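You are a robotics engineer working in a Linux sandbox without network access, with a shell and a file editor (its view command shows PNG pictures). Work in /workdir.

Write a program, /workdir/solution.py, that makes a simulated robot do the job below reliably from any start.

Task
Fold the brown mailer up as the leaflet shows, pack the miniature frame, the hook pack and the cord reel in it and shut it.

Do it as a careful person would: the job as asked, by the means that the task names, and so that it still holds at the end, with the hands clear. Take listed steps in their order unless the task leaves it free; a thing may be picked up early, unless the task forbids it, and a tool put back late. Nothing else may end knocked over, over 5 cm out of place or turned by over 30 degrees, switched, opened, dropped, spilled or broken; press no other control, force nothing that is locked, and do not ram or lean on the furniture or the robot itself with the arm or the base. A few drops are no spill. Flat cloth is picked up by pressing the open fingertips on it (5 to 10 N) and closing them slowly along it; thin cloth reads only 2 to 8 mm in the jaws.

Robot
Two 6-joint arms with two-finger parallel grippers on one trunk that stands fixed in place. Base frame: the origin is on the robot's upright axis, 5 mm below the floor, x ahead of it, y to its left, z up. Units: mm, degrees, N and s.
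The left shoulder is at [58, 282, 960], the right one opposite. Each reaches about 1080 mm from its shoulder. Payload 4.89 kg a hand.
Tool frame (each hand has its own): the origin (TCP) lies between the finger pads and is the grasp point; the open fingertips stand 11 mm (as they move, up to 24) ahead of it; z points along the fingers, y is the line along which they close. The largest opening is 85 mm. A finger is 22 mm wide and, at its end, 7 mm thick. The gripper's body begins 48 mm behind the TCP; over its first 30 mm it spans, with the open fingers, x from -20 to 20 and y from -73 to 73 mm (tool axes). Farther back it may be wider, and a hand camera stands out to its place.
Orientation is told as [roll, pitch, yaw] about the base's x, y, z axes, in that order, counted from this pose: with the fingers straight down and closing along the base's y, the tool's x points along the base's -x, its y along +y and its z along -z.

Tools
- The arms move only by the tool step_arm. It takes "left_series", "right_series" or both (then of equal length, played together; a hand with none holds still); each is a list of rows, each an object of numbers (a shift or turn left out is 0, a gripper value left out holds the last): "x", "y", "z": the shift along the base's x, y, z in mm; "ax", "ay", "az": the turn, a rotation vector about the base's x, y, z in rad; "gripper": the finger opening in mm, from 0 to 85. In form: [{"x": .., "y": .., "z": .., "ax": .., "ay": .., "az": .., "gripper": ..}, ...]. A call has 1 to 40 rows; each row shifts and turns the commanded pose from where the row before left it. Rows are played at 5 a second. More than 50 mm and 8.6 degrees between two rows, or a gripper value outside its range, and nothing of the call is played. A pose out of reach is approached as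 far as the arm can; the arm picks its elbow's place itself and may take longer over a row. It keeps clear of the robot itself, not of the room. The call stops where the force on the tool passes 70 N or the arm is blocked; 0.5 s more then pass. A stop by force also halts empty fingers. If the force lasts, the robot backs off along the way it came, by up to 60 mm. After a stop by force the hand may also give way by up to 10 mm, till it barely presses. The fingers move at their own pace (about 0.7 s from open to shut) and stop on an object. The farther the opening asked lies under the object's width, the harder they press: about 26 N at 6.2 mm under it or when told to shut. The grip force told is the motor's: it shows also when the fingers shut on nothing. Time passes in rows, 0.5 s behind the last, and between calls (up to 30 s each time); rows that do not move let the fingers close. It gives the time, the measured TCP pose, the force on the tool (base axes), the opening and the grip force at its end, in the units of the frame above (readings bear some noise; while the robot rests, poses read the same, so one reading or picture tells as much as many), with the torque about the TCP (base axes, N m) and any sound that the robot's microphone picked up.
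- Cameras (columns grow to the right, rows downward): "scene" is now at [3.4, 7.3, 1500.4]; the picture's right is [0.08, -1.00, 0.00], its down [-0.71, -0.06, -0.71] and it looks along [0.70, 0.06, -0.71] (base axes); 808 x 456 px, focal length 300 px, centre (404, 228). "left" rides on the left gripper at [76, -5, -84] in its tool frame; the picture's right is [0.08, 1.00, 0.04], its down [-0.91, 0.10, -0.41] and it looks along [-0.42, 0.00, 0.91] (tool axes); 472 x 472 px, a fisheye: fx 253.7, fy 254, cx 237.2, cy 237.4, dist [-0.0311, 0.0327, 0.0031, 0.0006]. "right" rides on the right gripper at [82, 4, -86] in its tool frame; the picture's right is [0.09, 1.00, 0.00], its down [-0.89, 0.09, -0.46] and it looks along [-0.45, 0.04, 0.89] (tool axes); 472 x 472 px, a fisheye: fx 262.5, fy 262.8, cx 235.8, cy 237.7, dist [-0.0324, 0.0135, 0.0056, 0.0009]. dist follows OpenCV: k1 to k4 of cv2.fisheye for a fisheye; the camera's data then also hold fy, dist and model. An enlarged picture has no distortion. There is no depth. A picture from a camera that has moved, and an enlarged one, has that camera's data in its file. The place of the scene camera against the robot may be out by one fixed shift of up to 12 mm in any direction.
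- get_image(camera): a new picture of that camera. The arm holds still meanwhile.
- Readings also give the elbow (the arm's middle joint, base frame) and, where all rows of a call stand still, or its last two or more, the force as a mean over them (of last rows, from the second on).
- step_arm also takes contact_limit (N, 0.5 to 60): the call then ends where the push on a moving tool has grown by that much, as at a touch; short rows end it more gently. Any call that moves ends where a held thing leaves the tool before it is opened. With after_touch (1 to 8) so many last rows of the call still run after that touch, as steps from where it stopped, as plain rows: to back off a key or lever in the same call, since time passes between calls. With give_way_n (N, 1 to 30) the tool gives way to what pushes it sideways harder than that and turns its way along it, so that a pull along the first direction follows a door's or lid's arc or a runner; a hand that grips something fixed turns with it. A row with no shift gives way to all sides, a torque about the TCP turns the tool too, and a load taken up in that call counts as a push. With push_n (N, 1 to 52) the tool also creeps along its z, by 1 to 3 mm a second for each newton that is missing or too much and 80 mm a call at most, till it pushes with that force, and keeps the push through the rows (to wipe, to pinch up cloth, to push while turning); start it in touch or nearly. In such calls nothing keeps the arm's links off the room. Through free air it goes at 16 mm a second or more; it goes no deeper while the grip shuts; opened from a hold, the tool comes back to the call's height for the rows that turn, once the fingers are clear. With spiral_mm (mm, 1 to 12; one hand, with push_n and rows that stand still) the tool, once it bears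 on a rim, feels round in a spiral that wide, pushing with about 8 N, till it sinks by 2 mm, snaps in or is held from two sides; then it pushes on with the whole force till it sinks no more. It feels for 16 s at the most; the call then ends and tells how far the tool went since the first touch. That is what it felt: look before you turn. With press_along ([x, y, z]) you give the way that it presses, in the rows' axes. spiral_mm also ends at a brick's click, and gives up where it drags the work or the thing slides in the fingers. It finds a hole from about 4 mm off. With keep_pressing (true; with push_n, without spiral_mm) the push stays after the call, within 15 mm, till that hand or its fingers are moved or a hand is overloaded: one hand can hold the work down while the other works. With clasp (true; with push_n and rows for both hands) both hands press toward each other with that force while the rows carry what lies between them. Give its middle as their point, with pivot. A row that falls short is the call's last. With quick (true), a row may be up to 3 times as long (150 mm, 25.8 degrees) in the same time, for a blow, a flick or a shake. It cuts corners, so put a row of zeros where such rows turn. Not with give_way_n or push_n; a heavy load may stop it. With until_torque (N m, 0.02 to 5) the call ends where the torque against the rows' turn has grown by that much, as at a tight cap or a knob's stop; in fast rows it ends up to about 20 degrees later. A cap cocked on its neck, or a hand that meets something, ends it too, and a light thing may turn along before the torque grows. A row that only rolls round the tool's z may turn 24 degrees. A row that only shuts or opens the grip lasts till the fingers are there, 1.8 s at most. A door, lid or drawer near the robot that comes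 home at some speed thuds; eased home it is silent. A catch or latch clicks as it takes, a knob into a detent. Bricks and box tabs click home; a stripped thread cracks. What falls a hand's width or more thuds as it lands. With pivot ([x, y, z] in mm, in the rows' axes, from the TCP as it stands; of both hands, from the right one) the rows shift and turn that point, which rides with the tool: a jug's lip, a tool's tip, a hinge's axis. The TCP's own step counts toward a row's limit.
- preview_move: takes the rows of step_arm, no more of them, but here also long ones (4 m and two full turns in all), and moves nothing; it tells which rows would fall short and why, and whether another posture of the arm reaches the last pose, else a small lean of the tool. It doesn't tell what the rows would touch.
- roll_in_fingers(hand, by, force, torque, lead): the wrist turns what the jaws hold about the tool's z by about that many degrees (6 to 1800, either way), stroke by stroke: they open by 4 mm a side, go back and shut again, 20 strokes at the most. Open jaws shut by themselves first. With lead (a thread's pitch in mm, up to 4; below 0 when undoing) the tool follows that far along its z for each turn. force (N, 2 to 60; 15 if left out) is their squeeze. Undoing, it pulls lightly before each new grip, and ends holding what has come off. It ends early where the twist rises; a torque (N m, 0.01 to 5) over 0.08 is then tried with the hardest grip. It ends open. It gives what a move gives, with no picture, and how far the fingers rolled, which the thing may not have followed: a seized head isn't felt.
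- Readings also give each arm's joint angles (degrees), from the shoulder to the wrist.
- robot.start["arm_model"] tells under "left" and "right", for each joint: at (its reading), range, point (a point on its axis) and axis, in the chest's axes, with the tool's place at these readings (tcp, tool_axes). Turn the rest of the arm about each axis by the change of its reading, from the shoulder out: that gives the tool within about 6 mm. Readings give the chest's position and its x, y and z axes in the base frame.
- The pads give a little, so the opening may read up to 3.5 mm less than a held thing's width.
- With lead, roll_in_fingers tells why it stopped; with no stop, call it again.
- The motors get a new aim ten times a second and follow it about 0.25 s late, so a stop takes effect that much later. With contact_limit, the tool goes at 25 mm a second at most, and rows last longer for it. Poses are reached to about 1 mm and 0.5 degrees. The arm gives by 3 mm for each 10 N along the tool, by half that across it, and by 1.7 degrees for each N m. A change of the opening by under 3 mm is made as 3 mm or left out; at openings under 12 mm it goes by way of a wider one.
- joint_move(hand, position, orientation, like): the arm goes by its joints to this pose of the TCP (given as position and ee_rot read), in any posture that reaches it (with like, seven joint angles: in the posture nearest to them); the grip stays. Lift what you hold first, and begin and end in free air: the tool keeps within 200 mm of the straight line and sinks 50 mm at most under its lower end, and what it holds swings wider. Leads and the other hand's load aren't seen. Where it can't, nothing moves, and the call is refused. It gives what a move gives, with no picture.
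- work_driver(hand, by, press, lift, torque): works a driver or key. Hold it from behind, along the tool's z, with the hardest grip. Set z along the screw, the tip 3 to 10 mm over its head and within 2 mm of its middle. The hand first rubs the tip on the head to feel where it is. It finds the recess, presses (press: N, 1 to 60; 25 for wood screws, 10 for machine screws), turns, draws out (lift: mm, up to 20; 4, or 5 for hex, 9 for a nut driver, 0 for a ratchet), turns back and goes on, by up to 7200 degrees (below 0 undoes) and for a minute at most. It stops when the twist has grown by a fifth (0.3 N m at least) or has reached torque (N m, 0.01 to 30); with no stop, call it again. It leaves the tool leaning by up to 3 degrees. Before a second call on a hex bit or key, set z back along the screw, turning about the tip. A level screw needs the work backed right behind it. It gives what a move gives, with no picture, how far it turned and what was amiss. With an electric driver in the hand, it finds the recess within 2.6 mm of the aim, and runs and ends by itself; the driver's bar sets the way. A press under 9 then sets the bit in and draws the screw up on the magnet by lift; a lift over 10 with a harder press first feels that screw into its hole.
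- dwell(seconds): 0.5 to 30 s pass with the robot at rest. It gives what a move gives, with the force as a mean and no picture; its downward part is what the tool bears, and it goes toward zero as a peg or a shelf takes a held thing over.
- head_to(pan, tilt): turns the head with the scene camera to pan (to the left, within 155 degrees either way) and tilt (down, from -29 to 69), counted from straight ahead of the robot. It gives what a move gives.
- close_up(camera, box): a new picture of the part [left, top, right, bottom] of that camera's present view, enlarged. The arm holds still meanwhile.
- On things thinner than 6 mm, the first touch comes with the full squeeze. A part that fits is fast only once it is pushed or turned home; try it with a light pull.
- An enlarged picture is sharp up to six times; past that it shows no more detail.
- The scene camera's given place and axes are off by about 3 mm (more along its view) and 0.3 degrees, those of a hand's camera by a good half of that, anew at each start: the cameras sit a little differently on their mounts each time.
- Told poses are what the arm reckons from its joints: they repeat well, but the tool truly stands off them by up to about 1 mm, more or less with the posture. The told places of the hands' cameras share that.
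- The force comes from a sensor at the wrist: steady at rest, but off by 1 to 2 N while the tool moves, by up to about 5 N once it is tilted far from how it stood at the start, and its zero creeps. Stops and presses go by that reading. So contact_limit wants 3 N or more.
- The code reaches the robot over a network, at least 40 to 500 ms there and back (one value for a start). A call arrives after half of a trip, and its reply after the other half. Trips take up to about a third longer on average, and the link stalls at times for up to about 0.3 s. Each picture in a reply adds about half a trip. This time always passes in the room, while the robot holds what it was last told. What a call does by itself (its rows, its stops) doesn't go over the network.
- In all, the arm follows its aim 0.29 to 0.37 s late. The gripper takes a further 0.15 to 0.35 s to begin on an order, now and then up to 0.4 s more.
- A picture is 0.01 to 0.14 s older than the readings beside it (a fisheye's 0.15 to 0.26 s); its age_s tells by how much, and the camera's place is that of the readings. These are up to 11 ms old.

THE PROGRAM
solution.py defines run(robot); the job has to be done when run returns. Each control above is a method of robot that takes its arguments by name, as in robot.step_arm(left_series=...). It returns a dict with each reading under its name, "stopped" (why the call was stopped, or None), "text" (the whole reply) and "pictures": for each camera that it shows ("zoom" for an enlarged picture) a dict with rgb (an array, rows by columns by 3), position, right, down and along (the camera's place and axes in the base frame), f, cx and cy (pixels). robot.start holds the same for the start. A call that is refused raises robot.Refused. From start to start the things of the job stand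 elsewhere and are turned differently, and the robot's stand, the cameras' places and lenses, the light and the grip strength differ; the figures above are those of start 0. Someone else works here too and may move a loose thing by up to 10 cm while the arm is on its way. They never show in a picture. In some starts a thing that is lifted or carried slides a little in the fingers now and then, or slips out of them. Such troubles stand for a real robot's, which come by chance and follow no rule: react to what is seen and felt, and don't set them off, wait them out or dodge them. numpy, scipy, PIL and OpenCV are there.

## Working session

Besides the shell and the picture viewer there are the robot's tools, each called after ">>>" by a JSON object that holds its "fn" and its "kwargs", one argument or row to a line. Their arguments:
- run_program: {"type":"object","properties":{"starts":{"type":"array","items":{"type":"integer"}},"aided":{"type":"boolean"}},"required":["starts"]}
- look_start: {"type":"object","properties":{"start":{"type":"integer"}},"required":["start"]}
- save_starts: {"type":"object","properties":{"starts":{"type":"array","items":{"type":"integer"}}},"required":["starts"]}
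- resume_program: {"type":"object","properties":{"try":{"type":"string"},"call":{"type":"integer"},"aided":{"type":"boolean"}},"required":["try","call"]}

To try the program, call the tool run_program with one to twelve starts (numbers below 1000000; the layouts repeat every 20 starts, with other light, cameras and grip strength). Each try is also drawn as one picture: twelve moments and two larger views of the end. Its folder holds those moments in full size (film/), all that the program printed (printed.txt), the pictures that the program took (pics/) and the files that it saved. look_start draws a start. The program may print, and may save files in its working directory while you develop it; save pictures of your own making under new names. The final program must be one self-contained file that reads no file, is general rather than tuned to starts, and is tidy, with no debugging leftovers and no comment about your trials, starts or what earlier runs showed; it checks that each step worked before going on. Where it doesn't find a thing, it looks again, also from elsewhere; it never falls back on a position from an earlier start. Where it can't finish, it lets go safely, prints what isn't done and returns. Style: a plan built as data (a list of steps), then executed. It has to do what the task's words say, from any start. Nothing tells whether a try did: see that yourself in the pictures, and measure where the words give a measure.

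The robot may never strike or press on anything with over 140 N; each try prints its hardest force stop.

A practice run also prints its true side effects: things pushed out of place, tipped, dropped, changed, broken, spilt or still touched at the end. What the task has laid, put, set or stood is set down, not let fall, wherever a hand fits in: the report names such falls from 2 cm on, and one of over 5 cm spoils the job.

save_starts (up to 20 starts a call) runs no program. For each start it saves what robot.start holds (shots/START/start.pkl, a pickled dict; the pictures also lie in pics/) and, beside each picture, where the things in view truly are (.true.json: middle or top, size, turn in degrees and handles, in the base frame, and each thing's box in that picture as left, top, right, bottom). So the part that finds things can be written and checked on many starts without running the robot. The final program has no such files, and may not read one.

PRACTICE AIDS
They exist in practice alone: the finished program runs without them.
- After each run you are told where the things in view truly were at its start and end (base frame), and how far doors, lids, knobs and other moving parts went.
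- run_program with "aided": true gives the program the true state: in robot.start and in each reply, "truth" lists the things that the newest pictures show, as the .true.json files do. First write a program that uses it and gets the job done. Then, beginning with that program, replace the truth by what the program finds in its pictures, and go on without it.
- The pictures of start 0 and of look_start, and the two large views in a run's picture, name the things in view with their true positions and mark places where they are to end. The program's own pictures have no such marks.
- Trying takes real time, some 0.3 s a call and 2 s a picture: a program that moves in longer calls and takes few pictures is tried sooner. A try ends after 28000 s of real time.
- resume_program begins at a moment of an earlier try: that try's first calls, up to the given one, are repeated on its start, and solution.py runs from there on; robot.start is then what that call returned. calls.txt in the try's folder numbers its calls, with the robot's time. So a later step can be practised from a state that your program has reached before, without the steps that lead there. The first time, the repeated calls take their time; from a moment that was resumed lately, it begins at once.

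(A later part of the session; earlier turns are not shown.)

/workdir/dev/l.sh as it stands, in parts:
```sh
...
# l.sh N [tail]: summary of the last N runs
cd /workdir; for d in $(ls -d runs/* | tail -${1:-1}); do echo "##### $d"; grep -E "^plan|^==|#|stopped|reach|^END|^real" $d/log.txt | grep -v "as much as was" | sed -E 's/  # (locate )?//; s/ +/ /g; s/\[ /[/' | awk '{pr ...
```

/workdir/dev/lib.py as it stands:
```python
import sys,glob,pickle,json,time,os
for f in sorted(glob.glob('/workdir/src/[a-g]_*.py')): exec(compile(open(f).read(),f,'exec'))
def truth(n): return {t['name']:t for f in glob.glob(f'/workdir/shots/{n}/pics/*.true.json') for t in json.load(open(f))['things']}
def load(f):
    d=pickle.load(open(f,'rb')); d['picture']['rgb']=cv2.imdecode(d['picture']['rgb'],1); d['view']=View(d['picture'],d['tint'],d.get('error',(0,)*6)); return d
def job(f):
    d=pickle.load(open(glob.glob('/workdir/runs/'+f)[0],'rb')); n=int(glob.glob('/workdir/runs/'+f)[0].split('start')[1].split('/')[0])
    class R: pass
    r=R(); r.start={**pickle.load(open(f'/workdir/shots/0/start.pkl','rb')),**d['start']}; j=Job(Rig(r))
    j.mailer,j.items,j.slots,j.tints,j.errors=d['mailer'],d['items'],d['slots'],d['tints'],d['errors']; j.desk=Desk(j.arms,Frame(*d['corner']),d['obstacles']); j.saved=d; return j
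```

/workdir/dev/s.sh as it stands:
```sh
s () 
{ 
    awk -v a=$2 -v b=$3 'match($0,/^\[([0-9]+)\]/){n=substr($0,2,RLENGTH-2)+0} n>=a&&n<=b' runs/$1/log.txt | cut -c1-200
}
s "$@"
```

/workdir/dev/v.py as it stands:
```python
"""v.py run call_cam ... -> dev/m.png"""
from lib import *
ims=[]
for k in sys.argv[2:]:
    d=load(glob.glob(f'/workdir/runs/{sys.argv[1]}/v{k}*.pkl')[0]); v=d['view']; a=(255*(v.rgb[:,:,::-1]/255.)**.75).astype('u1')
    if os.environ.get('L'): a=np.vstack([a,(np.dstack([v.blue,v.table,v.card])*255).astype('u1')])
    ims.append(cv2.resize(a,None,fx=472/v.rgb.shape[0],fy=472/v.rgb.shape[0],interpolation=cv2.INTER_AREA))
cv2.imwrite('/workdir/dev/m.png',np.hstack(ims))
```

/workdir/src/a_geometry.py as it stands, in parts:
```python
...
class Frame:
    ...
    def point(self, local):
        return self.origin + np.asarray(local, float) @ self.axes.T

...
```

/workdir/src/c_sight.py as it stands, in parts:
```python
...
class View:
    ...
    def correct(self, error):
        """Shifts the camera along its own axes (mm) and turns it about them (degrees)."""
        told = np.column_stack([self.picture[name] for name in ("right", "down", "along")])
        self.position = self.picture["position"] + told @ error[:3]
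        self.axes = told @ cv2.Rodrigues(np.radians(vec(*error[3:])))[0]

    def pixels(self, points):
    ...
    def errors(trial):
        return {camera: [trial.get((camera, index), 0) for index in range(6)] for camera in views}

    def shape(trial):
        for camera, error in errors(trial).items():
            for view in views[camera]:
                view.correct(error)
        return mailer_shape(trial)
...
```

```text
truly, at the end (base frame, mm): brown mailer middle [490.0, -148.0, 736.0], turned -80.0 degrees; miniature frame middle [481.0, -108.0, 746.0], turned 8.0 degrees; brown mailer inside top [494.0, -148.0, 738.0], turned -80.0 degrees; hook pack middle [472.0, -180.0, 747.0], turned 10.0 degrees; cord reel middle [522.0, -169.0, 747.0], turned 31.0 degrees; door lever middle [636.0, 532.0, 1016.0], turned to -0.0 degrees (shut 0.0, open 40.0); brown mailer right wall top middle [505.0, -232.0, 789.0], turned to 93.5 degrees (shut 90.0, open 0.0); brown mailer right front ear middle [474.0, -238.0, 762.0], turned to 89.5 degrees (shut 90.0, open 0.0); brown mailer right lid wing middle [504.0, -223.0, 769.0], turned to 94.4 degrees (shut 90.0, open 0.0); brown mailer right outer wall middle [506.0, -236.0, 763.0], turned to 89.5 degrees (shut 90.0, open 0.0); brown mailer right inner wall middle [504.0, -228.0, 763.0], turned to 85.7 degrees (shut 90.0, open 0.0); door middle [453.0, 754.0, 994.0], turned to 0.0 degrees (shut 0.0, open 100.0); brown mailer right back ear middle [536.0, -227.0, 761.0], turned to 89.5 degrees (shut 90.0, open 0.0); brown mailer lid middle [491.0, -148.0, 788.0], turned to 90.7 degrees (shut 90.0, open 0.0); brown mailer front wall middle [434.0, -158.0, 763.0], turned to 89.6 degrees (shut 90.0, open 0.0); brown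 mailer tuck flap middle [437.0, -158.0, 763.0], turned to 88.8 degrees (shut 90.0, open 0.0)
truly, parts that move: brown mailer left lid wing turns from 90 (shut) to 0 (open) degrees: 0 at the start, 0 to 162.5 on the way, 95.3 at the end; brown mailer tuck flap turns from 90 (shut) to 0 (open) degrees: -0 at the start, -20.6 to 110.6 on the way, 88.8 at the end; brown mailer lid turns from 90 (shut) to 0 (open) degrees: -0 at the start, -57.1 to 90.8 on the way, 90.7 at the end; brown mailer right front ear turns from 90 (shut) to 0 (open) degrees: -0 at the start, -3.2 to 163 on the way, 89.5 at the end; brown mailer left back ear turns from 90 (shut) to 0 (open) degrees: 0 at the start, -69.1 to 162.9 on the way, 89.5 at the end; left brass clasp turns from 0 (shut) to 80 (open) degrees: 80 at the start, 80 to 80 on the way, 80 at the end; brown mailer back wall turns from 90 (shut) to 0 (open) degrees: -0 at the start, -0 to 157.9 on the way, 90.8 at the end; brown mailer front wall turns from 90 (shut) to 0 (open) degrees: 0 at the start, 0 to 136.1 on the way, 89.6 at the end
Trying to shut the lid: the pictures do not show the fold

start 51: the program ran to its end; ended at 883 s after 445 calls; force stops 0; side effects: none; picture: runs/045_start51/film.png
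truly, at the start (base frame, mm): brown mailer middle [584.0, 81.0, 750.0], turned -12.0 degrees; miniature frame middle [823.0, 116.0, 757.0], turned -125.0 degrees; brown mailer inside top [585.0, 85.0, 752.0], turned -12.0 degrees; hook pack middle [553.0, 406.0, 758.0], turned -145.0 degrees; cord reel middle [901.0, 174.0, 758.0], turned -48.0 degrees; brown mailer front wall middle [566.0, 0.0, 750.0], turned to 0.0 degrees (shut 90.0, open 0.0); brown mailer right front ear middle [673.0, -22.0, 750.0], turned to -0.0 degrees (shut 90.0, open 0.0); brown mailer left front ear middle [459.0, 25.0, 750.0], turned to -0.0 degrees (shut 90.0, open 0.0); light switch rocker middle [823.0, 550.0, 1202.0], turned to 7.0 degrees (shut -7.0, open 7.0); mailer leaflet middle [793.0, 437.0, 881.0], turned -35.0 degrees; left brass clasp middle [794.0, -65.0, 789.0], turned to 80.0 degrees (shut 0.0, open 80.0); brown mailer right outer wall middle [696.0, 56.0, 750.0], turned to -0.0 degrees (shut 90.0, open 0.0); brown mailer left outer wall middle [471.0, 106.0, 750.0], turned to -0.0 degrees (shut 90.0, open 0.0); brown mailer tuck flap middle [636.0, 317.0, 750.0], turned to -0.0 degrees (shut 90.0, open 0.0); brown mailer right wall top middle [725.0, 50.0, 750.0], turned to 0.0 degrees (shut 90.0, open 0.0); brown mailer left wall top middle [442.0, 112.0, 750.0], turned to 0.0 degrees (shut 90.0, open 0.0)
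truly, at the end (base frame, mm): brown mailer middle [517.0, 141.0, 750.0], turned -84.0 degrees; miniature frame middle [507.0, 178.0, 760.0], turned 9.0 degrees; brown mailer inside top [521.0, 141.0, 752.0], turned -84.0 degrees; hook pack middle [496.0, 108.0, 761.0], turned -174.0 degrees; cord reel middle [546.0, 117.0, 761.0], turned 3.0 degrees; brown mailer left wall top middle [508.0, 225.0, 803.0], turned to 92.9 degrees (shut 90.0, open 0.0); brown mailer left front ear middle [476.0, 222.0, 776.0], turned to 89.5 degrees (shut 90.0, open 0.0); brown mailer left outer wall middle [508.0, 229.0, 777.0], turned to 89.5 degrees (shut 90.0, open 0.0); brown mailer left lid wing middle [509.0, 215.0, 783.0], turned to 96.0 degrees (shut 90.0, open 0.0); brown mailer left inner wall middle [508.0, 222.0, 777.0], turned to 86.3 degrees (shut 90.0, open 0.0); brown mailer left back ear middle [539.0, 228.0, 775.0], turned to 89.5 degrees (shut 90.0, open 0.0); brown mailer lid middle [517.0, 141.0, 803.0], turned to 89.7 degrees (shut 90.0, open 0.0); brown mailer tuck flap middle [463.0, 135.0, 779.0], turned to 89.8 degrees (shut 90.0, open 0.0); brown mailer front wall middle [460.0, 135.0, 776.0], turned to 89.4 degrees (shut 90.0, open 0.0); brown mailer back wall middle [572.0, 146.0, 777.0], turned to 91.0 degrees (shut 90.0, open 0.0)
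truly, parts that move: brown mailer front wall turns from 90 (shut) to 0 (open) degrees: 0 at the start, 0 to 136.6 on the way, 89.4 at the end; brown mailer right front ear turns from 90 (shut) to 0 (open) degrees: -0 at the start, -4.2 to 164.5 on the way, 89.5 at the end; brown mailer left front ear turns from 90 (shut) to 0 (open) degrees: -0 at the start, -4.2 to 163.3 on the way, 89.5 at the end; light switch rocker turns from -7 (shut) to 7 (open) degrees: 7 at the start, 7 to 7 on the way, 7 at the end; left brass clasp turns from 0 (shut) to 80 (open) degrees: 80 at the start, 80 to 80 on the way, 80 at the end; brown mailer right outer wall turns from 90 (shut) to 0 (open) degrees: -0 at the start, -0 to 90.5 on the way, 89.5 at the end; brown mailer left outer wall turns from 90 (shut) to 0 (open) degrees: -0 at the start, -0 to 90.5 on the way, 89.5 at the end; brown mailer tuck flap turns from 90 (shut) to 0 (open) degrees: -0 at the start, -20.3 to 111 on the way, 89.8 at the end
Trying to pack the hook pack: the hook pack is not seen in the box

start 52: the program ran to its end; ended at 938 s after 450 calls; force stops 0; side effects: none; picture: runs/045_start52/film.png
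truly, at the start (base frame, mm): brown mailer middle [519.0, -98.0, 739.0], turned -47.0 degrees; miniature frame middle [572.0, 219.0, 746.0], turned 83.0 degrees; brown mailer inside top [522.0, -95.0, 741.0], turned -47.0 degrees; hook pack middle [816.0, 12.0, 746.0], turned -41.0 degrees; cord reel middle [799.0, -72.0, 747.0], turned 148.0 degrees; left brass clasp middle [704.0, -383.0, 778.0], turned to 80.0 degrees (shut 0.0, open 80.0); mailer leaflet middle [846.0, 233.0, 871.0], turned -48.0 degrees; brown mailer left lid wing middle [574.0, 85.0, 739.0], turned to 0.0 degrees (shut 90.0, open 0.0); brown mailer right front ear middle [534.0, -234.0, 739.0], turned to -0.0 degrees (shut 90.0, open 0.0); brown mailer right inner wall middle [638.0, -225.0, 739.0], turned to 0.0 degrees (shut 90.0, open 0.0); brown mailer right wall top middle [618.0, -204.0, 739.0], turned to 0.0 degrees (shut 90.0, open 0.0); brown mailer tuck flap middle [696.0, 68.0, 739.0], turned to -0.0 degrees (shut 90.0, open 0.0); brown mailer right outer wall middle [597.0, -182.0, 739.0], turned to -0.0 degrees (shut 90.0, open 0.0); brown mailer left back ear middle [503.0, 38.0, 739.0], turned to 0.0 degrees (shut 90.0, open 0.0); brown mailer lid middle [639.0, 14.0, 739.0], turned to -0.0 degrees (shut 90.0, open 0.0); right brass clasp middle [812.0, -429.0, 778.0], turned to 80.0 degrees (shut 0.0, open 80.0)
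truly, at the end (base frame, mm): brown mailer middle [529.0, -59.0, 739.0], turned -66.0 degrees; miniature frame middle [518.0, -20.0, 749.0], turned -156.0 degrees; brown mailer inside top [533.0, -57.0, 741.0], turned -66.0 degrees; hook pack middle [564.0, -74.0, 749.0], turned 24.0 degrees; cord reel middle [516.0, -96.0, 750.0], turned -53.0 degrees; brown mailer right wall top middle [564.0, -137.0, 792.0], turned to 93.5 degrees (shut 90.0, open 0.0); brown mailer right front ear middle [534.0, -150.0, 765.0], turned to 89.5 degrees (shut 90.0, open 0.0); brown mailer right lid wing middle [559.0, -128.0, 773.0], turned to 95.3 degrees (shut 90.0, open 0.0); brown mailer right outer wall middle [565.0, -140.0, 766.0], turned to 89.5 degrees (shut 90.0, open 0.0); brown mailer right inner wall middle [562.0, -133.0, 766.0], turned to 85.8 degrees (shut 90.0, open 0.0)
truly, parts that move: left brass clasp turns from 0 (shut) to 80 (open) degrees: 80 at the start, 80 to 80 on the way, 80 at the end; brown mailer left lid wing turns from 90 (shut) to 0 (open) degrees: 0 at the start, 0 to 162.5 on the way, 95.4 at the end; brown mailer right front ear turns from 90 (shut) to 0 (open) degrees: -0 at the start, -3.7 to 164 on the way, 89.5 at the end; brown mailer right inner wall turns from 90 (shut) to 0 (open) degrees: 0 at the start, 0 to 111.9 on the way, 85.8 at the end; brown mailer right wall top turns from 90 (shut) to 0 (open) degrees: 0 at the start, 0 to 99.1 on the way, 93.5 at the end; brown mailer tuck flap turns from 90 (shut) to 0 (open) degrees: -0 at the start, -21.7 to 111 on the way, 89.9 at the end; brown mailer right outer wall turns from 90 (shut) to 0 (open) degrees: -0 at the start, -0 to 90.6 on the way, 89.5 at the end; brown mailer left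 back ear turns from 90 (shut) to 0 (open) degrees: 0 at the start, -60.4 to 160 on the way, 89.5 at the end

start 56: the program ran to its end; ended at 875 s after 460 calls; force stops 0; side effects: none; picture: runs/045_start56/film.png
truly, at the start (base frame, mm): brown mailer middle [412.0, 44.0, 737.0], turned -114.0 degrees; miniature frame middle [632.0, 177.0, 744.0], turned 160.0 degrees; brown mailer inside top [416.0, 42.0, 738.0], turned -114.0 degrees; hook pack middle [666.0, -179.0, 744.0], turned -70.0 degrees; cord reel middle [411.0, -173.0, 745.0], turned -42.0 degrees; door lever middle [1006.0, 394.0, 1016.0], turned to -0.0 degrees (shut 0.0, open 40.0); brown mailer right lid wing middle [523.0, -112.0, 737.0], turned to 0.0 degrees (shut 90.0, open 0.0); left brass clasp middle [323.0, -320.0, 780.0], turned to 80.0 degrees (shut 0.0, open 80.0); box frame door middle [616.0, -531.0, 929.0], turned to 105.0 degrees (shut 0.0, open 105.0); brown mailer right back ear middle [441.0, -90.0, 737.0], turned to 0.0 degrees (shut 90.0, open 0.0); brown mailer right inner wall middle [340.0, -115.0, 737.0], turned to 0.0 degrees (shut 90.0, open 0.0); brown mailer lid middle [562.0, -24.0, 737.0], turned to -0.0 degrees (shut 90.0, open 0.0); brown mailer tuck flap middle [633.0, -56.0, 737.0], turned to -0.0 degrees (shut 90.0, open 0.0); box frame middle [446.0, -450.0, 763.0], turned -115.0 degrees; brown mailer right wall top middle [352.0, -88.0, 737.0], turned to 0.0 degrees (shut 90.0, open 0.0); brown mailer right outer wall middle [365.0, -61.0, 737.0], turned to -0.0 degrees (shut 90.0, open 0.0)
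truly, at the end (base frame, mm): brown mailer middle [465.0, 107.0, 737.0], turned -96.0 degrees; miniature frame middle [470.0, 147.0, 747.0], turned -8.0 degrees; brown mailer inside top [469.0, 106.0, 738.0], turned -96.0 degrees; hook pack middle [487.0, 77.0, 747.0], turned -6.0 degrees; cord reel middle [436.0, 84.0, 748.0], turned 42.0 degrees; left brass clasp middle [323.0, -320.0, 780.0], turned to 80.0 degrees (shut 0.0, open 80.0); box frame door middle [616.0, -531.0, 929.0], turned to 105.0 degrees (shut 0.0, open 105.0); right brass clasp middle [268.0, -437.0, 780.0], turned to 80.0 degrees (shut 0.0, open 80.0); box frame middle [446.0, -450.0, 763.0], turned -115.0 degrees; brown mailer left wall top middle [473.0, 191.0, 790.0], turned to 93.5 degrees (shut 90.0, open 0.0); brown mailer left front ear middle [441.0, 194.0, 762.0], turned to 89.5 degrees (shut 90.0, open 0.0); brown mailer left outer wall middle [473.0, 195.0, 764.0], turned to 89.5 degrees (shut 90.0, open 0.0); brown mailer left lid wing middle [472.0, 182.0, 770.0], turned to 95.3 degrees (shut 90.0, open 0.0); brown mailer left inner wall middle [473.0, 188.0, 763.0], turned to 85.7 degrees (shut 90.0, open 0.0); brown mailer left back ear middle [504.0, 188.0, 762.0], turned to 89.5 degrees (shut 90.0, open 0.0); brown mailer lid middle [465.0, 107.0, 789.0], turned to 90.0 degrees (shut 90.0, open 0.0)
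truly, parts that move: door lever turns from 0 (shut) to 40 (open) degrees: -0 at the start, -0 to -0 on the way, -0 at the end; brown mailer right lid wing turns from 90 (shut) to 0 (open) degrees: 0 at the start, 0 to 158.9 on the way, 92.8 at the end; left brass clasp turns from 0 (shut) to 80 (open) degrees: 80 at the start, 80 to 80 on the way, 80 at the end; box frame door turns from 0 (shut) to 105 (open) degrees: 105 at the start, 105 to 105 on the way, 105 at the end; brown mailer right back ear turns from 90 (shut) to 0 (open) degrees: 0 at the start, -69.2 to 163.5 on the way, 89.5 at the end; brown mailer right inner wall turns from 90 (shut) to 0 (open) degrees: 0 at the start, 0 to 112.3 on the way, 86.3 at the end; brown mailer lid turns from 90 (shut) to 0 (open) degrees: -0 at the start, -57.4 to 90 on the way, 90 at the end; brown mailer tuck flap turns from 90 (shut) to 0 (open) degrees: -0 at the start, -19.5 to 110.8 on the way, 89.6 at the end

start 57: the program ran to its end; ended at 899 s after 457 calls; force stops 0; side effects: none; picture: runs/045_start57/film.png
truly, at the start (base frame, mm): brown mailer middle [554.0, -61.0, 743.0], turned -15.0 degrees; miniature frame middle [495.0, 229.0, 750.0], turned -132.0 degrees; brown mailer inside top [555.0, -57.0, 745.0], turned -15.0 degrees; hook pack middle [837.0, -46.0, 751.0], turned 76.0 degrees; cord reel middle [778.0, -35.0, 750.0], turned 37.0 degrees; brown mailer left lid wing middle [504.0, 124.0, 743.0], turned to 0.0 degrees (shut 90.0, open 0.0); brown mailer tuck flap middle [617.0, 173.0, 743.0], turned to -0.0 degrees (shut 90.0, open 0.0); brown mailer front wall middle [533.0, -141.0, 743.0], turned to 0.0 degrees (shut 90.0, open 0.0); brown mailer lid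 middle [597.0, 98.0, 743.0], turned to -0.0 degrees (shut 90.0, open 0.0); brown mailer right front ear middle [639.0, -168.0, 743.0], turned to -0.0 degrees (shut 90.0, open 0.0); brown mailer left front ear middle [427.0, -111.0, 743.0], turned to -0.0 degrees (shut 90.0, open 0.0); brown mailer left back ear middle [470.0, 47.0, 743.0], turned to 0.0 degrees (shut 90.0, open 0.0); mailer leaflet middle [791.0, 215.0, 874.0], turned -43.0 degrees; brown mailer back wall middle [576.0, 20.0, 743.0], turned to -0.0 degrees (shut 90.0, open 0.0); brown mailer right outer wall middle [665.0, -91.0, 743.0], turned to -0.0 degrees (shut 90.0, open 0.0); brown mailer left outer wall middle [443.0, -31.0, 743.0], turned to -0.0 degrees (shut 90.0, open 0.0)
truly, at the end (base frame, mm): brown mailer middle [523.0, -73.0, 743.0], turned -81.0 degrees; miniature frame middle [521.0, -31.0, 753.0], turned -171.0 degrees; brown mailer inside top [527.0, -72.0, 745.0], turned -81.0 degrees; hook pack middle [551.0, -97.0, 754.0], turned 9.0 degrees; cord reel middle [504.0, -101.0, 753.0], turned 136.0 degrees; door lever middle [546.0, 634.0, 1022.0], turned to -0.0 degrees (shut 0.0, open 40.0); brown mailer right wall top middle [536.0, -157.0, 796.0], turned to 92.7 degrees (shut 90.0, open 0.0); brown mailer right front ear middle [504.0, -162.0, 769.0], turned to 89.5 degrees (shut 90.0, open 0.0); brown mailer right outer wall middle [537.0, -160.0, 770.0], turned to 89.5 degrees (shut 90.0, open 0.0); brown mailer right lid wing middle [535.0, -148.0, 775.0], turned to 93.4 degrees (shut 90.0, open 0.0); brown mailer right inner wall middle [535.0, -153.0, 770.0], turned to 86.6 degrees (shut 90.0, open 0.0); left brass clasp middle [682.0, -375.0, 783.0], turned to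 80.0 degrees (shut 0.0, open 80.0); brown mailer right back ear middle [567.0, -152.0, 768.0], turned to 89.5 degrees (shut 90.0, open 0.0); brown mailer front wall middle [467.0, -81.0, 770.0], turned to 89.4 degrees (shut 90.0, open 0.0); brown mailer tuck flap middle [470.0, -81.0, 770.0], turned to 88.5 degrees (shut 90.0, open 0.0)
truly, parts that move: brown mailer left lid wing turns from 90 (shut) to 0 (open) degrees: 0 at the start, 0 to 163.9 on the way, 96 at the end; brown mailer tuck flap turns from 90 (shut) to 0 (open) degrees: -0 at the start, -19.7 to 110.9 on the way, 88.5 at the end; brown mailer front wall turns from 90 (shut) to 0 (open) degrees: 0 at the start, 0 to 137.5 on the way, 89.4 at the end; brown mailer lid turns from 90 (shut) to 0 (open) degrees: -0 at the start, -58.4 to 91 on the way, 91 at the end; brown mailer right front ear turns from 90 (shut) to 0 (open) degrees: -0 at the start, -6 to 162 on the way, 89.5 at the end; brown mailer left front ear turns from 90 (shut) to 0 (open) degrees: -0 at the start, -6 to 160.8 on the way, 89.5 at the end; brown mailer left back ear turns from 90 (shut) to 0 (open) degrees: 0 at the start, -65.4 to 162.3 on the way, 89.5 at the end; brown mailer back wall turns from 90 (shut) to 0 (open) degrees: -0 at the start, -0 to 156.8 on the way, 91 at the end
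Trying to shut the lid: the pictures do not show the fold

start 58: the program ran to its end; ended at 884 s after 436 calls; force stops 0; side effects: none; picture: runs/045_start58/film.png
truly, at the start (base frame, mm): brown mailer middle [489.0, -182.0, 750.0], turned -82.0 degrees; miniature frame middle [601.0, -3.0, 758.0], turned -54.0 degrees; brown mailer inside top [493.0, -181.0, 752.0], turned -82.0 degrees; hook pack middle [818.0, -249.0, 758.0], turned -1.0 degrees; cord reel middle [736.0, -316.0, 758.0], turned -96.0 degrees; left brass clasp middle [590.0, -572.0, 792.0], turned to 80.0 degrees (shut 0.0, open 80.0); right brass clasp middle [651.0, -680.0, 792.0], turned to 80.0 degrees (shut 0.0, open 80.0); brown mailer right inner wall middle [513.0, -355.0, 750.0], turned to 0.0 degrees (shut 90.0, open 0.0); brown mailer right wall top middle [509.0, -326.0, 750.0], turned to 0.0 degrees (shut 90.0, open 0.0); brown mailer right outer wall middle [505.0, -296.0, 750.0], turned to -0.0 degrees (shut 90.0, open 0.0); box frame middle [760.0, -548.0, 776.0], turned -60.0 degrees; brown mailer right front ear middle [423.0, -302.0, 750.0], turned to -0.0 degrees (shut 90.0, open 0.0); brown mailer left inner wall middle [465.0, -9.0, 750.0], turned to 0.0 degrees (shut 90.0, open 0.0); brown mailer left back ear middle [555.0, -62.0, 750.0], turned to 0.0 degrees (shut 90.0, open 0.0); brown mailer right back ear middle [585.0, -279.0, 750.0], turned to 0.0 degrees (shut 90.0, open 0.0); brown mailer left wall top middle [469.0, -39.0, 750.0], turned to 0.0 degrees (shut 90.0, open 0.0)
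truly, at the end (base frame, mm): brown mailer middle [448.0, -179.0, 750.0], turned -77.0 degrees; miniature frame middle [442.0, -143.0, 761.0], turned 14.0 degrees; brown mailer inside top [452.0, -178.0, 752.0], turned -77.0 degrees; hook pack middle [477.0, -200.0, 761.0], turned 12.0 degrees; cord reel middle [429.0, -207.0, 761.0], turned -128.0 degrees; brown mailer right wall top middle [466.0, -262.0, 803.0], turned to 93.4 degrees (shut 90.0, open 0.0); brown mailer right front ear middle [435.0, -269.0, 776.0], turned to 89.5 degrees (shut 90.0, open 0.0); brown mailer right lid wing middle [464.0, -252.0, 783.0], turned to 94.9 degrees (shut 90.0, open 0.0); brown mailer right outer wall middle [467.0, -265.0, 777.0], turned to 89.5 degrees (shut 90.0, open 0.0); door middle [567.0, 663.0, 1008.0], turned to 0.0 degrees (shut 0.0, open 100.0); brown mailer right inner wall middle [466.0, -258.0, 777.0], turned to 85.8 degrees (shut 90.0, open 0.0); door lever middle [728.0, 423.0, 1029.0], turned to -0.0 degrees (shut 0.0, open 40.0); brown mailer lid middle [448.0, -179.0, 802.0], turned to 90.3 degrees (shut 90.0, open 0.0); brown mailer right back ear middle [497.0, -255.0, 775.0], turned to 89.5 degrees (shut 90.0, open 0.0); brown mailer tuck flap middle [395.0, -191.0, 777.0], turned to 89.3 degrees (shut 90.0, open 0.0); brown mailer front wall middle [392.0, -191.0, 776.0], turned to 89.3 degrees (shut 90.0, open 0.0)
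truly, parts that move: left brass clasp turns from 0 (shut) to 80 (open) degrees: 80 at the start, 80 to 80 on the way, 80 at the end; right brass clasp turns from 0 (shut) to 80 (open) degrees: 80 at the start, 80 to 80 on the way, 80 at the end; brown mailer right inner wall turns from 90 (shut) to 0 (open) degrees: 0 at the start, 0 to 111.6 on the way, 85.8 at the end; brown mailer right wall top turns from 90 (shut) to 0 (open) degrees: 0 at the start, 0 to 98.9 on the way, 93.4 at the end; brown mailer right outer wall turns from 90 (shut) to 0 (open) degrees: -0 at the start, -0 to 90.5 on the way, 89.5 at the end; brown mailer right front ear turns from 90 (shut) to 0 (open) degrees: -0 at the start, -3 to 164.6 on the way, 89.5 at the end; brown mailer left inner wall turns from 90 (shut) to 0 (open) degrees: 0 at the start, 0 to 110.8 on the way, 86.8 at the end; brown mailer left back ear turns from 90 (shut) to 0 (open) degrees: 0 at the start, -63.4 to 161.8 on the way, 89.5 at the end

start 59: the program ran to its end; ended at 43 s after 45 calls; force stops 0; side effects: none; picture: runs/045_start59/film.png
truly, at the start (base frame, mm): brown mailer middle [553.0, -205.0, 748.0], turned -30.0 degrees; miniature frame middle [594.0, 102.0, 755.0], turned -147.0 degrees; brown mailer inside top [555.0, -202.0, 750.0], turned -30.0 degrees; hook pack middle [808.0, -179.0, 755.0], turned 85.0 degrees; cord reel middle [811.0, -284.0, 755.0], turned -166.0 degrees; brown mailer tuck flap middle [675.0, 4.0, 748.0], turned to -0.0 degrees (shut 90.0, open 0.0); brown mailer left lid wing middle [553.0, -14.0, 748.0], turned to 0.0 degrees (shut 90.0, open 0.0); brown mailer lid middle [636.0, -63.0, 748.0], turned to -0.0 degrees (shut 90.0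, open 0.0); mailer leaflet middle [858.0, 76.0, 879.0], turned -49.0 degrees; brown mailer left back ear middle [500.0, -79.0, 748.0], turned to 0.0 degrees (shut 90.0, open 0.0); brown mailer right lid wing middle [720.0, -110.0, 748.0], turned to 0.0 degrees (shut 90.0, open 0.0); brown mailer back wall middle [595.0, -133.0, 748.0], turned to -0.0 degrees (shut 90.0, open 0.0); brown mailer right front ear middle [607.0, -331.0, 748.0], turned to -0.0 degrees (shut 90.0, open 0.0); brown mailer right back ear middle [689.0, -190.0, 748.0], turned to 0.0 degrees (shut 90.0, open 0.0); light switch rocker middle [923.0, 170.0, 1200.0], turned to 7.0 degrees (shut -7.0, open 7.0); brown mailer left outer wall middle [454.0, -147.0, 748.0], turned to -0.0 degrees (shut 90.0, open 0.0)
truly, at the end (base frame, mm): brown mailer middle [553.0, -205.0, 748.0], turned -30.0 degrees; miniature frame middle [594.0, 102.0, 755.0], turned -147.0 degrees; brown mailer inside top [555.0, -202.0, 750.0], turned -30.0 degrees; hook pack middle [808.0, -179.0, 755.0], turned 85.0 degrees; cord reel middle [811.0, -284.0, 755.0], turned -166.0 degrees; door lever middle [679.0, 503.0, 1027.0], turned to -0.0 degrees (shut 0.0, open 40.0); door middle [489.0, 720.0, 1006.0], turned to 0.0 degrees (shut 0.0, open 100.0); brown mailer left front ear middle [417.0, -221.0, 748.0], turned to -0.0 degrees (shut 90.0, open 0.0); brown mailer front wall middle [512.0, -277.0, 748.0], turned to 0.0 degrees (shut 90.0, open 0.0); brown mailer right front ear middle [607.0, -331.0, 748.0], turned to -0.0 degrees (shut 90.0, open 0.0); brown mailer left outer wall middle [454.0, -147.0, 748.0], turned to -0.0 degrees (shut 90.0, open 0.0); brown mailer left wall top middle [428.0, -132.0, 748.0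], turned to 0.0 degrees (shut 90.0, open 0.0); brown mailer left inner wall middle [403.0, -118.0, 748.0], turned to 0.0 degrees (shut 90.0, open 0.0); brown mailer right outer wall middle [653.0, -263.0, 748.0], turned to -0.0 degrees (shut 90.0, open 0.0)
truly, parts that move: brown mailer tuck flap turns from 90 (shut) to 0 (open) degrees: -0 at the start, -0 to -0 on the way, -0 at the end; brown mailer left lid wing turns from 90 (shut) to 0 (open) degrees: 0 at the start, 0 to 0 on the way, 0 at the end; brown mailer lid turns from 90 (shut) to 0 (open) degrees: -0 at the start, -0 to -0 on the way, -0 at the end; brown mailer left back ear turns from 90 (shut) to 0 (open) degrees: 0 at the start, 0 to 0 on the way, 0 at the end; brown mailer right lid wing turns from 90 (shut) to 0 (open) degrees: 0 at the start, 0 to 0 on the way, 0 at the end; brown mailer back wall turns from 90 (shut) to 0 (open) degrees: -0 at the start, -0 to -0 on the way, -0 at the end; brown mailer right front ear turns from 90 (shut) to 0 (open) degrees: -0 at the start, -0 to -0 on the way, -0 at the end; brown mailer right back ear turns from 90 (shut) to 0 (open) degrees: 0 at the start, 0 to 0 on the way, 0 at the end
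Trying to survey the table and plan the work: the flat mailer is nowhere to be seen
Trying to survey the table and plan the work: the flat mailer is nowhere to be seen
Trying to survey the table and plan the work: the flat mailer is nowhere to be seen
The mailer is not finished. Not done: survey the table and plan the work.

start 47: the program ran to its end; ended at 914 s after 475 calls; force stops 0; side effects: none; picture: runs/045_start47/film.png
truly, at the start (base frame, mm): brown mailer middle [496.0, -116.0, 736.0], turned -23.0 degrees; miniature frame middle [490.0, 167.0, 743.0], turned 166.0 degrees; brown mailer inside top [497.0, -112.0, 737.0], turned -23.0 degrees; hook pack middle [821.0, -62.0, 743.0], turned 78.0 degrees; cord reel middle [733.0, -113.0, 743.0], turned 136.0 degrees; left brass clasp middle [641.0, -380.0, 778.0], turned to 80.0 degrees (shut 0.0, open 80.0); brown mailer tuck flap middle [589.0, 108.0, 736.0], turned to -0.0 degrees (shut 90.0, open 0.0); mailer leaflet middle [795.0, 193.0, 867.0], turned -46.0 degrees; brown mailer left lid wing middle [471.0, 74.0, 736.0], turned to 0.0 degrees (shut 90.0, open 0.0); brown mailer lid middle [559.0, 36.0, 736.0], turned to -0.0 degrees (shut 90.0, open 0.0); right brass clasp middle [729.0, -471.0, 778.0], turned to 80.0 degrees (shut 0.0, open 80.0); brown mailer right front ear middle [565.0, -234.0, 736.0], turned to -0.0 degrees (shut 90.0, open 0.0); brown mailer right inner wall middle [656.0, -183.0, 736.0], turned to 0.0 degrees (shut 90.0, open 0.0); brown mailer right lid wing middle [648.0, 0.0, 736.0], turned to 0.0 degrees (shut 90.0, open 0.0); brown mailer right wall top middle [629.0, -172.0, 736.0], turned to 0.0 degrees (shut 90.0, open 0.0); brown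 mailer right outer wall middle [602.0, -160.0, 736.0], turned to -0.0 degrees (shut 90.0, open 0.0)
truly, at the end (base frame, mm): brown mailer middle [507.0, -88.0, 736.0], turned -76.0 degrees; miniature frame middle [497.0, -48.0, 746.0], turned -165.0 degrees; brown mailer inside top [511.0, -87.0, 737.0], turned -76.0 degrees; hook pack middle [539.0, -111.0, 746.0], turned -166.0 degrees; cord reel middle [490.0, -116.0, 746.0], turned 15.0 degrees; brown mailer right wall top middle [527.0, -171.0, 788.0], turned to 93.4 degrees (shut 90.0, open 0.0); brown mailer right front ear middle [496.0, -179.0, 761.0], turned to 89.5 degrees (shut 90.0, open 0.0); left brass clasp middle [641.0, -380.0, 778.0], turned to 80.0 degrees (shut 0.0, open 80.0); brown mailer right outer wall middle [528.0, -174.0, 762.0], turned to 89.5 degrees (shut 90.0, open 0.0); brown mailer right lid wing middle [525.0, -162.0, 769.0], turned to 92.7 degrees (shut 90.0, open 0.0); brown mailer right inner wall middle [526.0, -167.0, 762.0], turned to 85.8 degrees (shut 90.0, open 0.0); brown mailer right back ear middle [558.0, -164.0, 760.0], turned to 89.5 degrees (shut 90.0, open 0.0); brown mailer tuck flap middle [455.0, -101.0, 764.0], turned to 89.5 degrees (shut 90.0, open 0.0); brown mailer front wall middle [452.0, -102.0, 762.0], turned to 89.5 degrees (shut 90.0, open 0.0); brown mailer lid middle [508.0, -88.0, 788.0], turned to 90.0 degrees (shut 90.0, open 0.0)
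truly, parts that move: left brass clasp turns from 0 (shut) to 80 (open) degrees: 80 at the start, 80 to 80 on the way, 80 at the end; brown mailer tuck flap turns from 90 (shut) to 0 (open) degrees: -0 at the start, -19.9 to 111.5 on the way, 89.5 at the end; brown mailer left lid wing turns from 90 (shut) to 0 (open) degrees: 0 at the start, 0 to 162.5 on the way, 95.3 at the end; brown mailer lid turns from 90 (shut) to 0 (open) degrees: -0 at the start, -57.7 to 90 on the way, 90 at the end; right brass clasp turns from 0 (shut) to 80 (open) degrees: 80 at the start, 80 to 80 on the way, 80 at the end; brown mailer right front ear turns from 90 (shut) to 0 (open) degrees: -0 at the start, -5.3 to 163.8 on the way, 89.5 at the end; brown mailer right inner wall turns from 90 (shut) to 0 (open) degrees: 0 at the start, 0 to 110.6 on the way, 85.8 at the end; brown mailer right lid wing turns from 90 (shut) to 0 (open) degrees: 0 at the start, 0 to 158.3 on the way, 92.7 at the end
Trying to shut the lid: the pictures do not show the fold
```

```bash
cd /workdir; for n in 48 49 57 47 51 52 56 58; do echo -n "$n "; grep -A90 "^== shut" runs/045_start$n/log.txt | grep -E "#" | sed -E 's/  # (locate )?//; s/err.*lid/lid/' | cut -c1-70 | tr '\n' '|'; echo; done; grep -E "^plan|grasp|shift|spot" runs/045_start41/log.txt | head -7; grep -A32 "^== pack the hook" runs/045_start51/log.txt | grep -E "spot|==" | tr '\n' '|'; echo; bash dev/s.sh 045_start48 31 43 | cut -c1-120; grep -B4 "70 N" runs/045_start48/log.txt | cut -c1-150; cd dev; L=1 python3 v.py 045_start59 003 && cp m.png /tmp/a.png && cat > /tmp/t.py <<'E'
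import sys; sys.path.insert(0,'/workdir/dev')
from lib import *
d=load('/workdir/runs/045_start41/v003_scene.pkl'); j=job('045_start41/job025.pkl'); v=d['view']; v.correct(j.errors['scene']); a=v.rgb[:,:,::-1].copy()
for f in j.saved['obstacles']: cv2.polylines(a,[v.pixels(f).astype(np.int32)],True,(0,0,255))
cv2.polylines(a,[v.pixels(j.desk.corner.point([(500,0,0),(0,0,0),(0,500,0)])).astype(np.int32)],False,(255,0,255))
a=np.vstack([a,(np.dstack([v.blue,v.table,v.card])*255).astype('u1')]); b=cv2.imread('/tmp/a.png')
cv2.imwrite('m.png',cv2.resize(np.hstack([a,cv2.resize(b,a.shape[1::-1])]),None,fx=.8,fy=.8,interpolation=cv2.INTER_AREA)); print(d['tint'],load('/workdir/runs/045_start59/v003_scene.pkl')['tint'])
E
python3 /tmp/t.py
```

```text
48 lid 82/90|lid 88/90|lid 91/90|lid 92/90|ev 0.17|
49 lid 83/91|lid 118/91|lid 117/91|lid 95/91|ev 0.17|
57 lid 82/91|lid 88/91|lid 92/91|lid 92/91|ev 0.16|
47 lid 82/90|lid 87/90|lid 88/90|lid 88/90|ev 0.43|
51 lid 106/90|ev 0.87|
52 lid 104/90|ev 0.83|
56 lid 105/90|ev 0.68|
58 lid 88/90|ev 0.71|
  # spot mini [0. 1.] 0
  # spot hook [ 3. -2.] -1
  # spot cord [ 3. -0.] 29
plan 4 ['(120, -15, (((172, 54), 0), ((172, 54), 0)))', 'l', 'r(360,)', 'l'] [([194.0, 129.0], -78)]
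  # grasp 0.1 left 180 8 -1.0 40
  # spot mini [91. 95.] 77
  # grasp 6.2 left 0 30 -1 40
== pack the hook pack None call 306 t 615|  # spot hook [1. 2.] 0|  # spot hook None None|  # spot hook None None|== pack the hook pack None call 326 t 647|  # spot hook None None|  # spot hook [ 2. 17.] -90|== pack the cord reel None call 330 t 651|  # spot cord [ 2. -1.] 48|  # spot cord [ 5. -4.] -2|  # spot cord None None|== fold the left wing in left call 350 t 693|
[31] shove L(-172 67 4|0 0 0|0) R(173 69 5|0 0 0|0) 
[32] feel L(-172 67 4|0 0 0|0) 
[33] feel L(-172 67 3|0 0 1|0) 
[34] feel L(-172 67 1|0 -1 1|0) 
[35] feel L(-172 67 1|0 -1 3|0) 
[36] feel R(173 69 3|0 0 0|0) 
[37] feel R(173 69 2|-1 0 1|0) 
[38] feel R(173 69 2|0 0 0|0) 
[39] feel R(173 69 0|0 0 1|0) 
[40] feel R(173 69 0|0 -1 3|0) 
[41] shove L(-175 -42 1|0 2 4|0) R(158 49 0|1 3 5|0) mailer(17 -56 2 y15 t0) frame(-179 175 9 y32 t0) 
[42] shove L(-176 -37 1|0 -2 4|0) R(156 54 0|0 -1 1|0) 
[43] shove L(-177 -35 100|0 0 1|0) R(156 54 100|0 0 0|0) 
[196] raise_side R(37 -57 6|0 1 2|3) 
[197] raise_side R(42 -55 17|0 0 -1|3) oR=5 mailer(3 1 14 y0 t6) 
[198] raise_side L(-153 3 41|2 -1 0|85) 
[199] raise_side R(40 -55 7|1 0 1|3) oL=8 oR=1 tL=4 iL=3 mailer(2 1 2 y0 t0) 
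[200] raise_side R(40 -55 6|2 -1 1|3) ['stopped in row 2 (right hand): the force on the tool passed its limit at 70 N (the readings are from after the
[-0.12006132  0.16175914] [0.0221416  0.19787693]
```

View /workdir/dev/m.png

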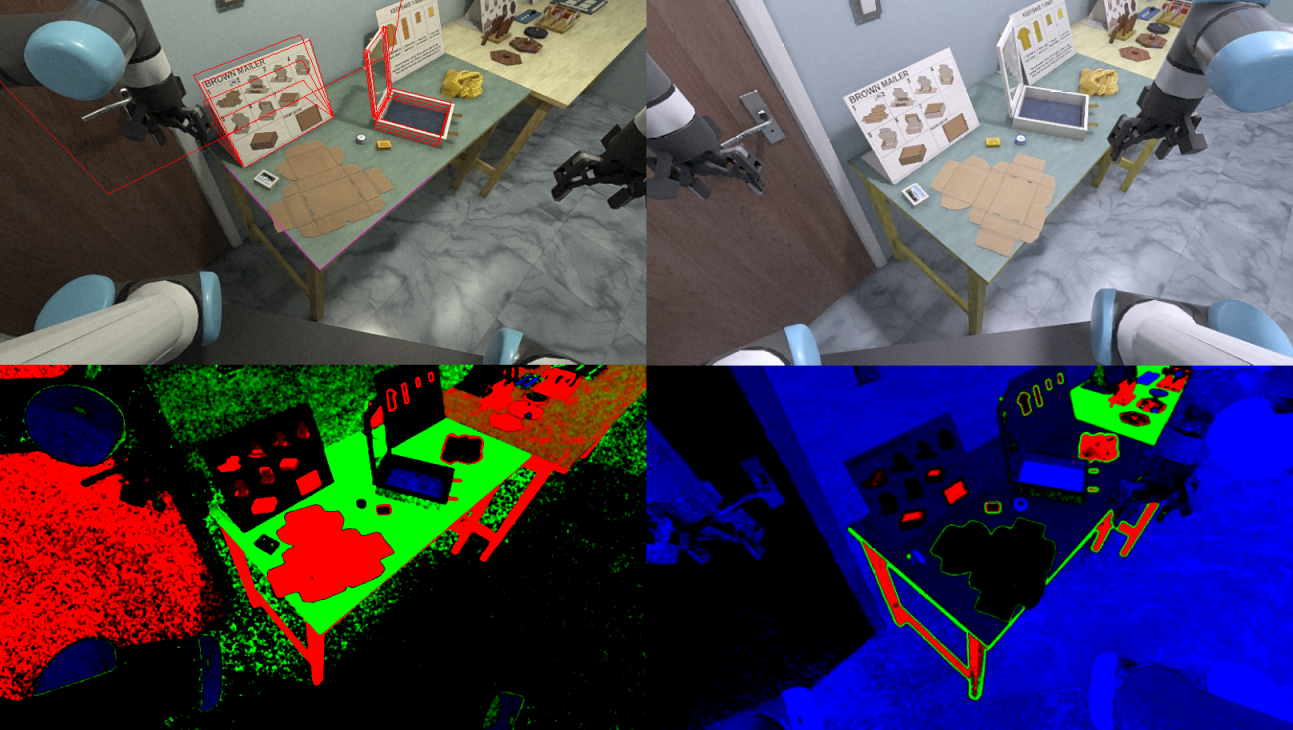

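```bash
cd /workdir; ls runs/045_start41/v2[78]* runs/045_start51/v32* | sed 's/runs.045_start//' | tr '\n' ' '; for n in 48 57; do a=$(grep -m1 "^== shut" runs/045_start$n/log.txt | awk '{print $(NF-2)}'); echo $n $a $(ls runs/045_start$n/v4* | sed 's/.*\/v//' | tr '\n' ' '); done; cd dev; L=1 python3 v.py 045_start41 $(ls ../runs/045_start41/v2* | tail -1 | sed -E 's/.*v([0-9]+)_.*/\1/') && cp m.png /tmp/a.png && L=1 python3 v.py 045_start51 325 326 && python3 -c "
import cv2,numpy as np
cv2.imwrite('m.png',cv2.resize(np.hstack([cv2.imread('/tmp/a.png'),cv2.imread('m.png')]),None,fx=.85,fy=.85,interpolation=cv2.INTER_AREA))"
```

```text
41/v274_left.pkl 41/v275_right.pkl 41/v282_left.pkl 41/v283_right.pkl 41/v286_left.pkl 51/v325_left.pkl 51/v326_right.pkl 51/v329_left.pkl 48 431 406_left.pkl 407_right.pkl 414_left.pkl 415_right.pkl 419_left.pkl 420_right.pkl 430_left.pkl 431_right.pkl 454_left.pkl 455_right.pkl 458_left.pkl 459_right.pkl 463_left.pkl 464_right.pkl 467_left.pkl 468_right.pkl
57 416 400_right.pkl 404_left.pkl 405_right.pkl 415_left.pkl 416_right.pkl 439_left.pkl 440_right.pkl 443_left.pkl 444_right.pkl 448_left.pkl 449_right.pkl 452_left.pkl 453_right.pkl
```

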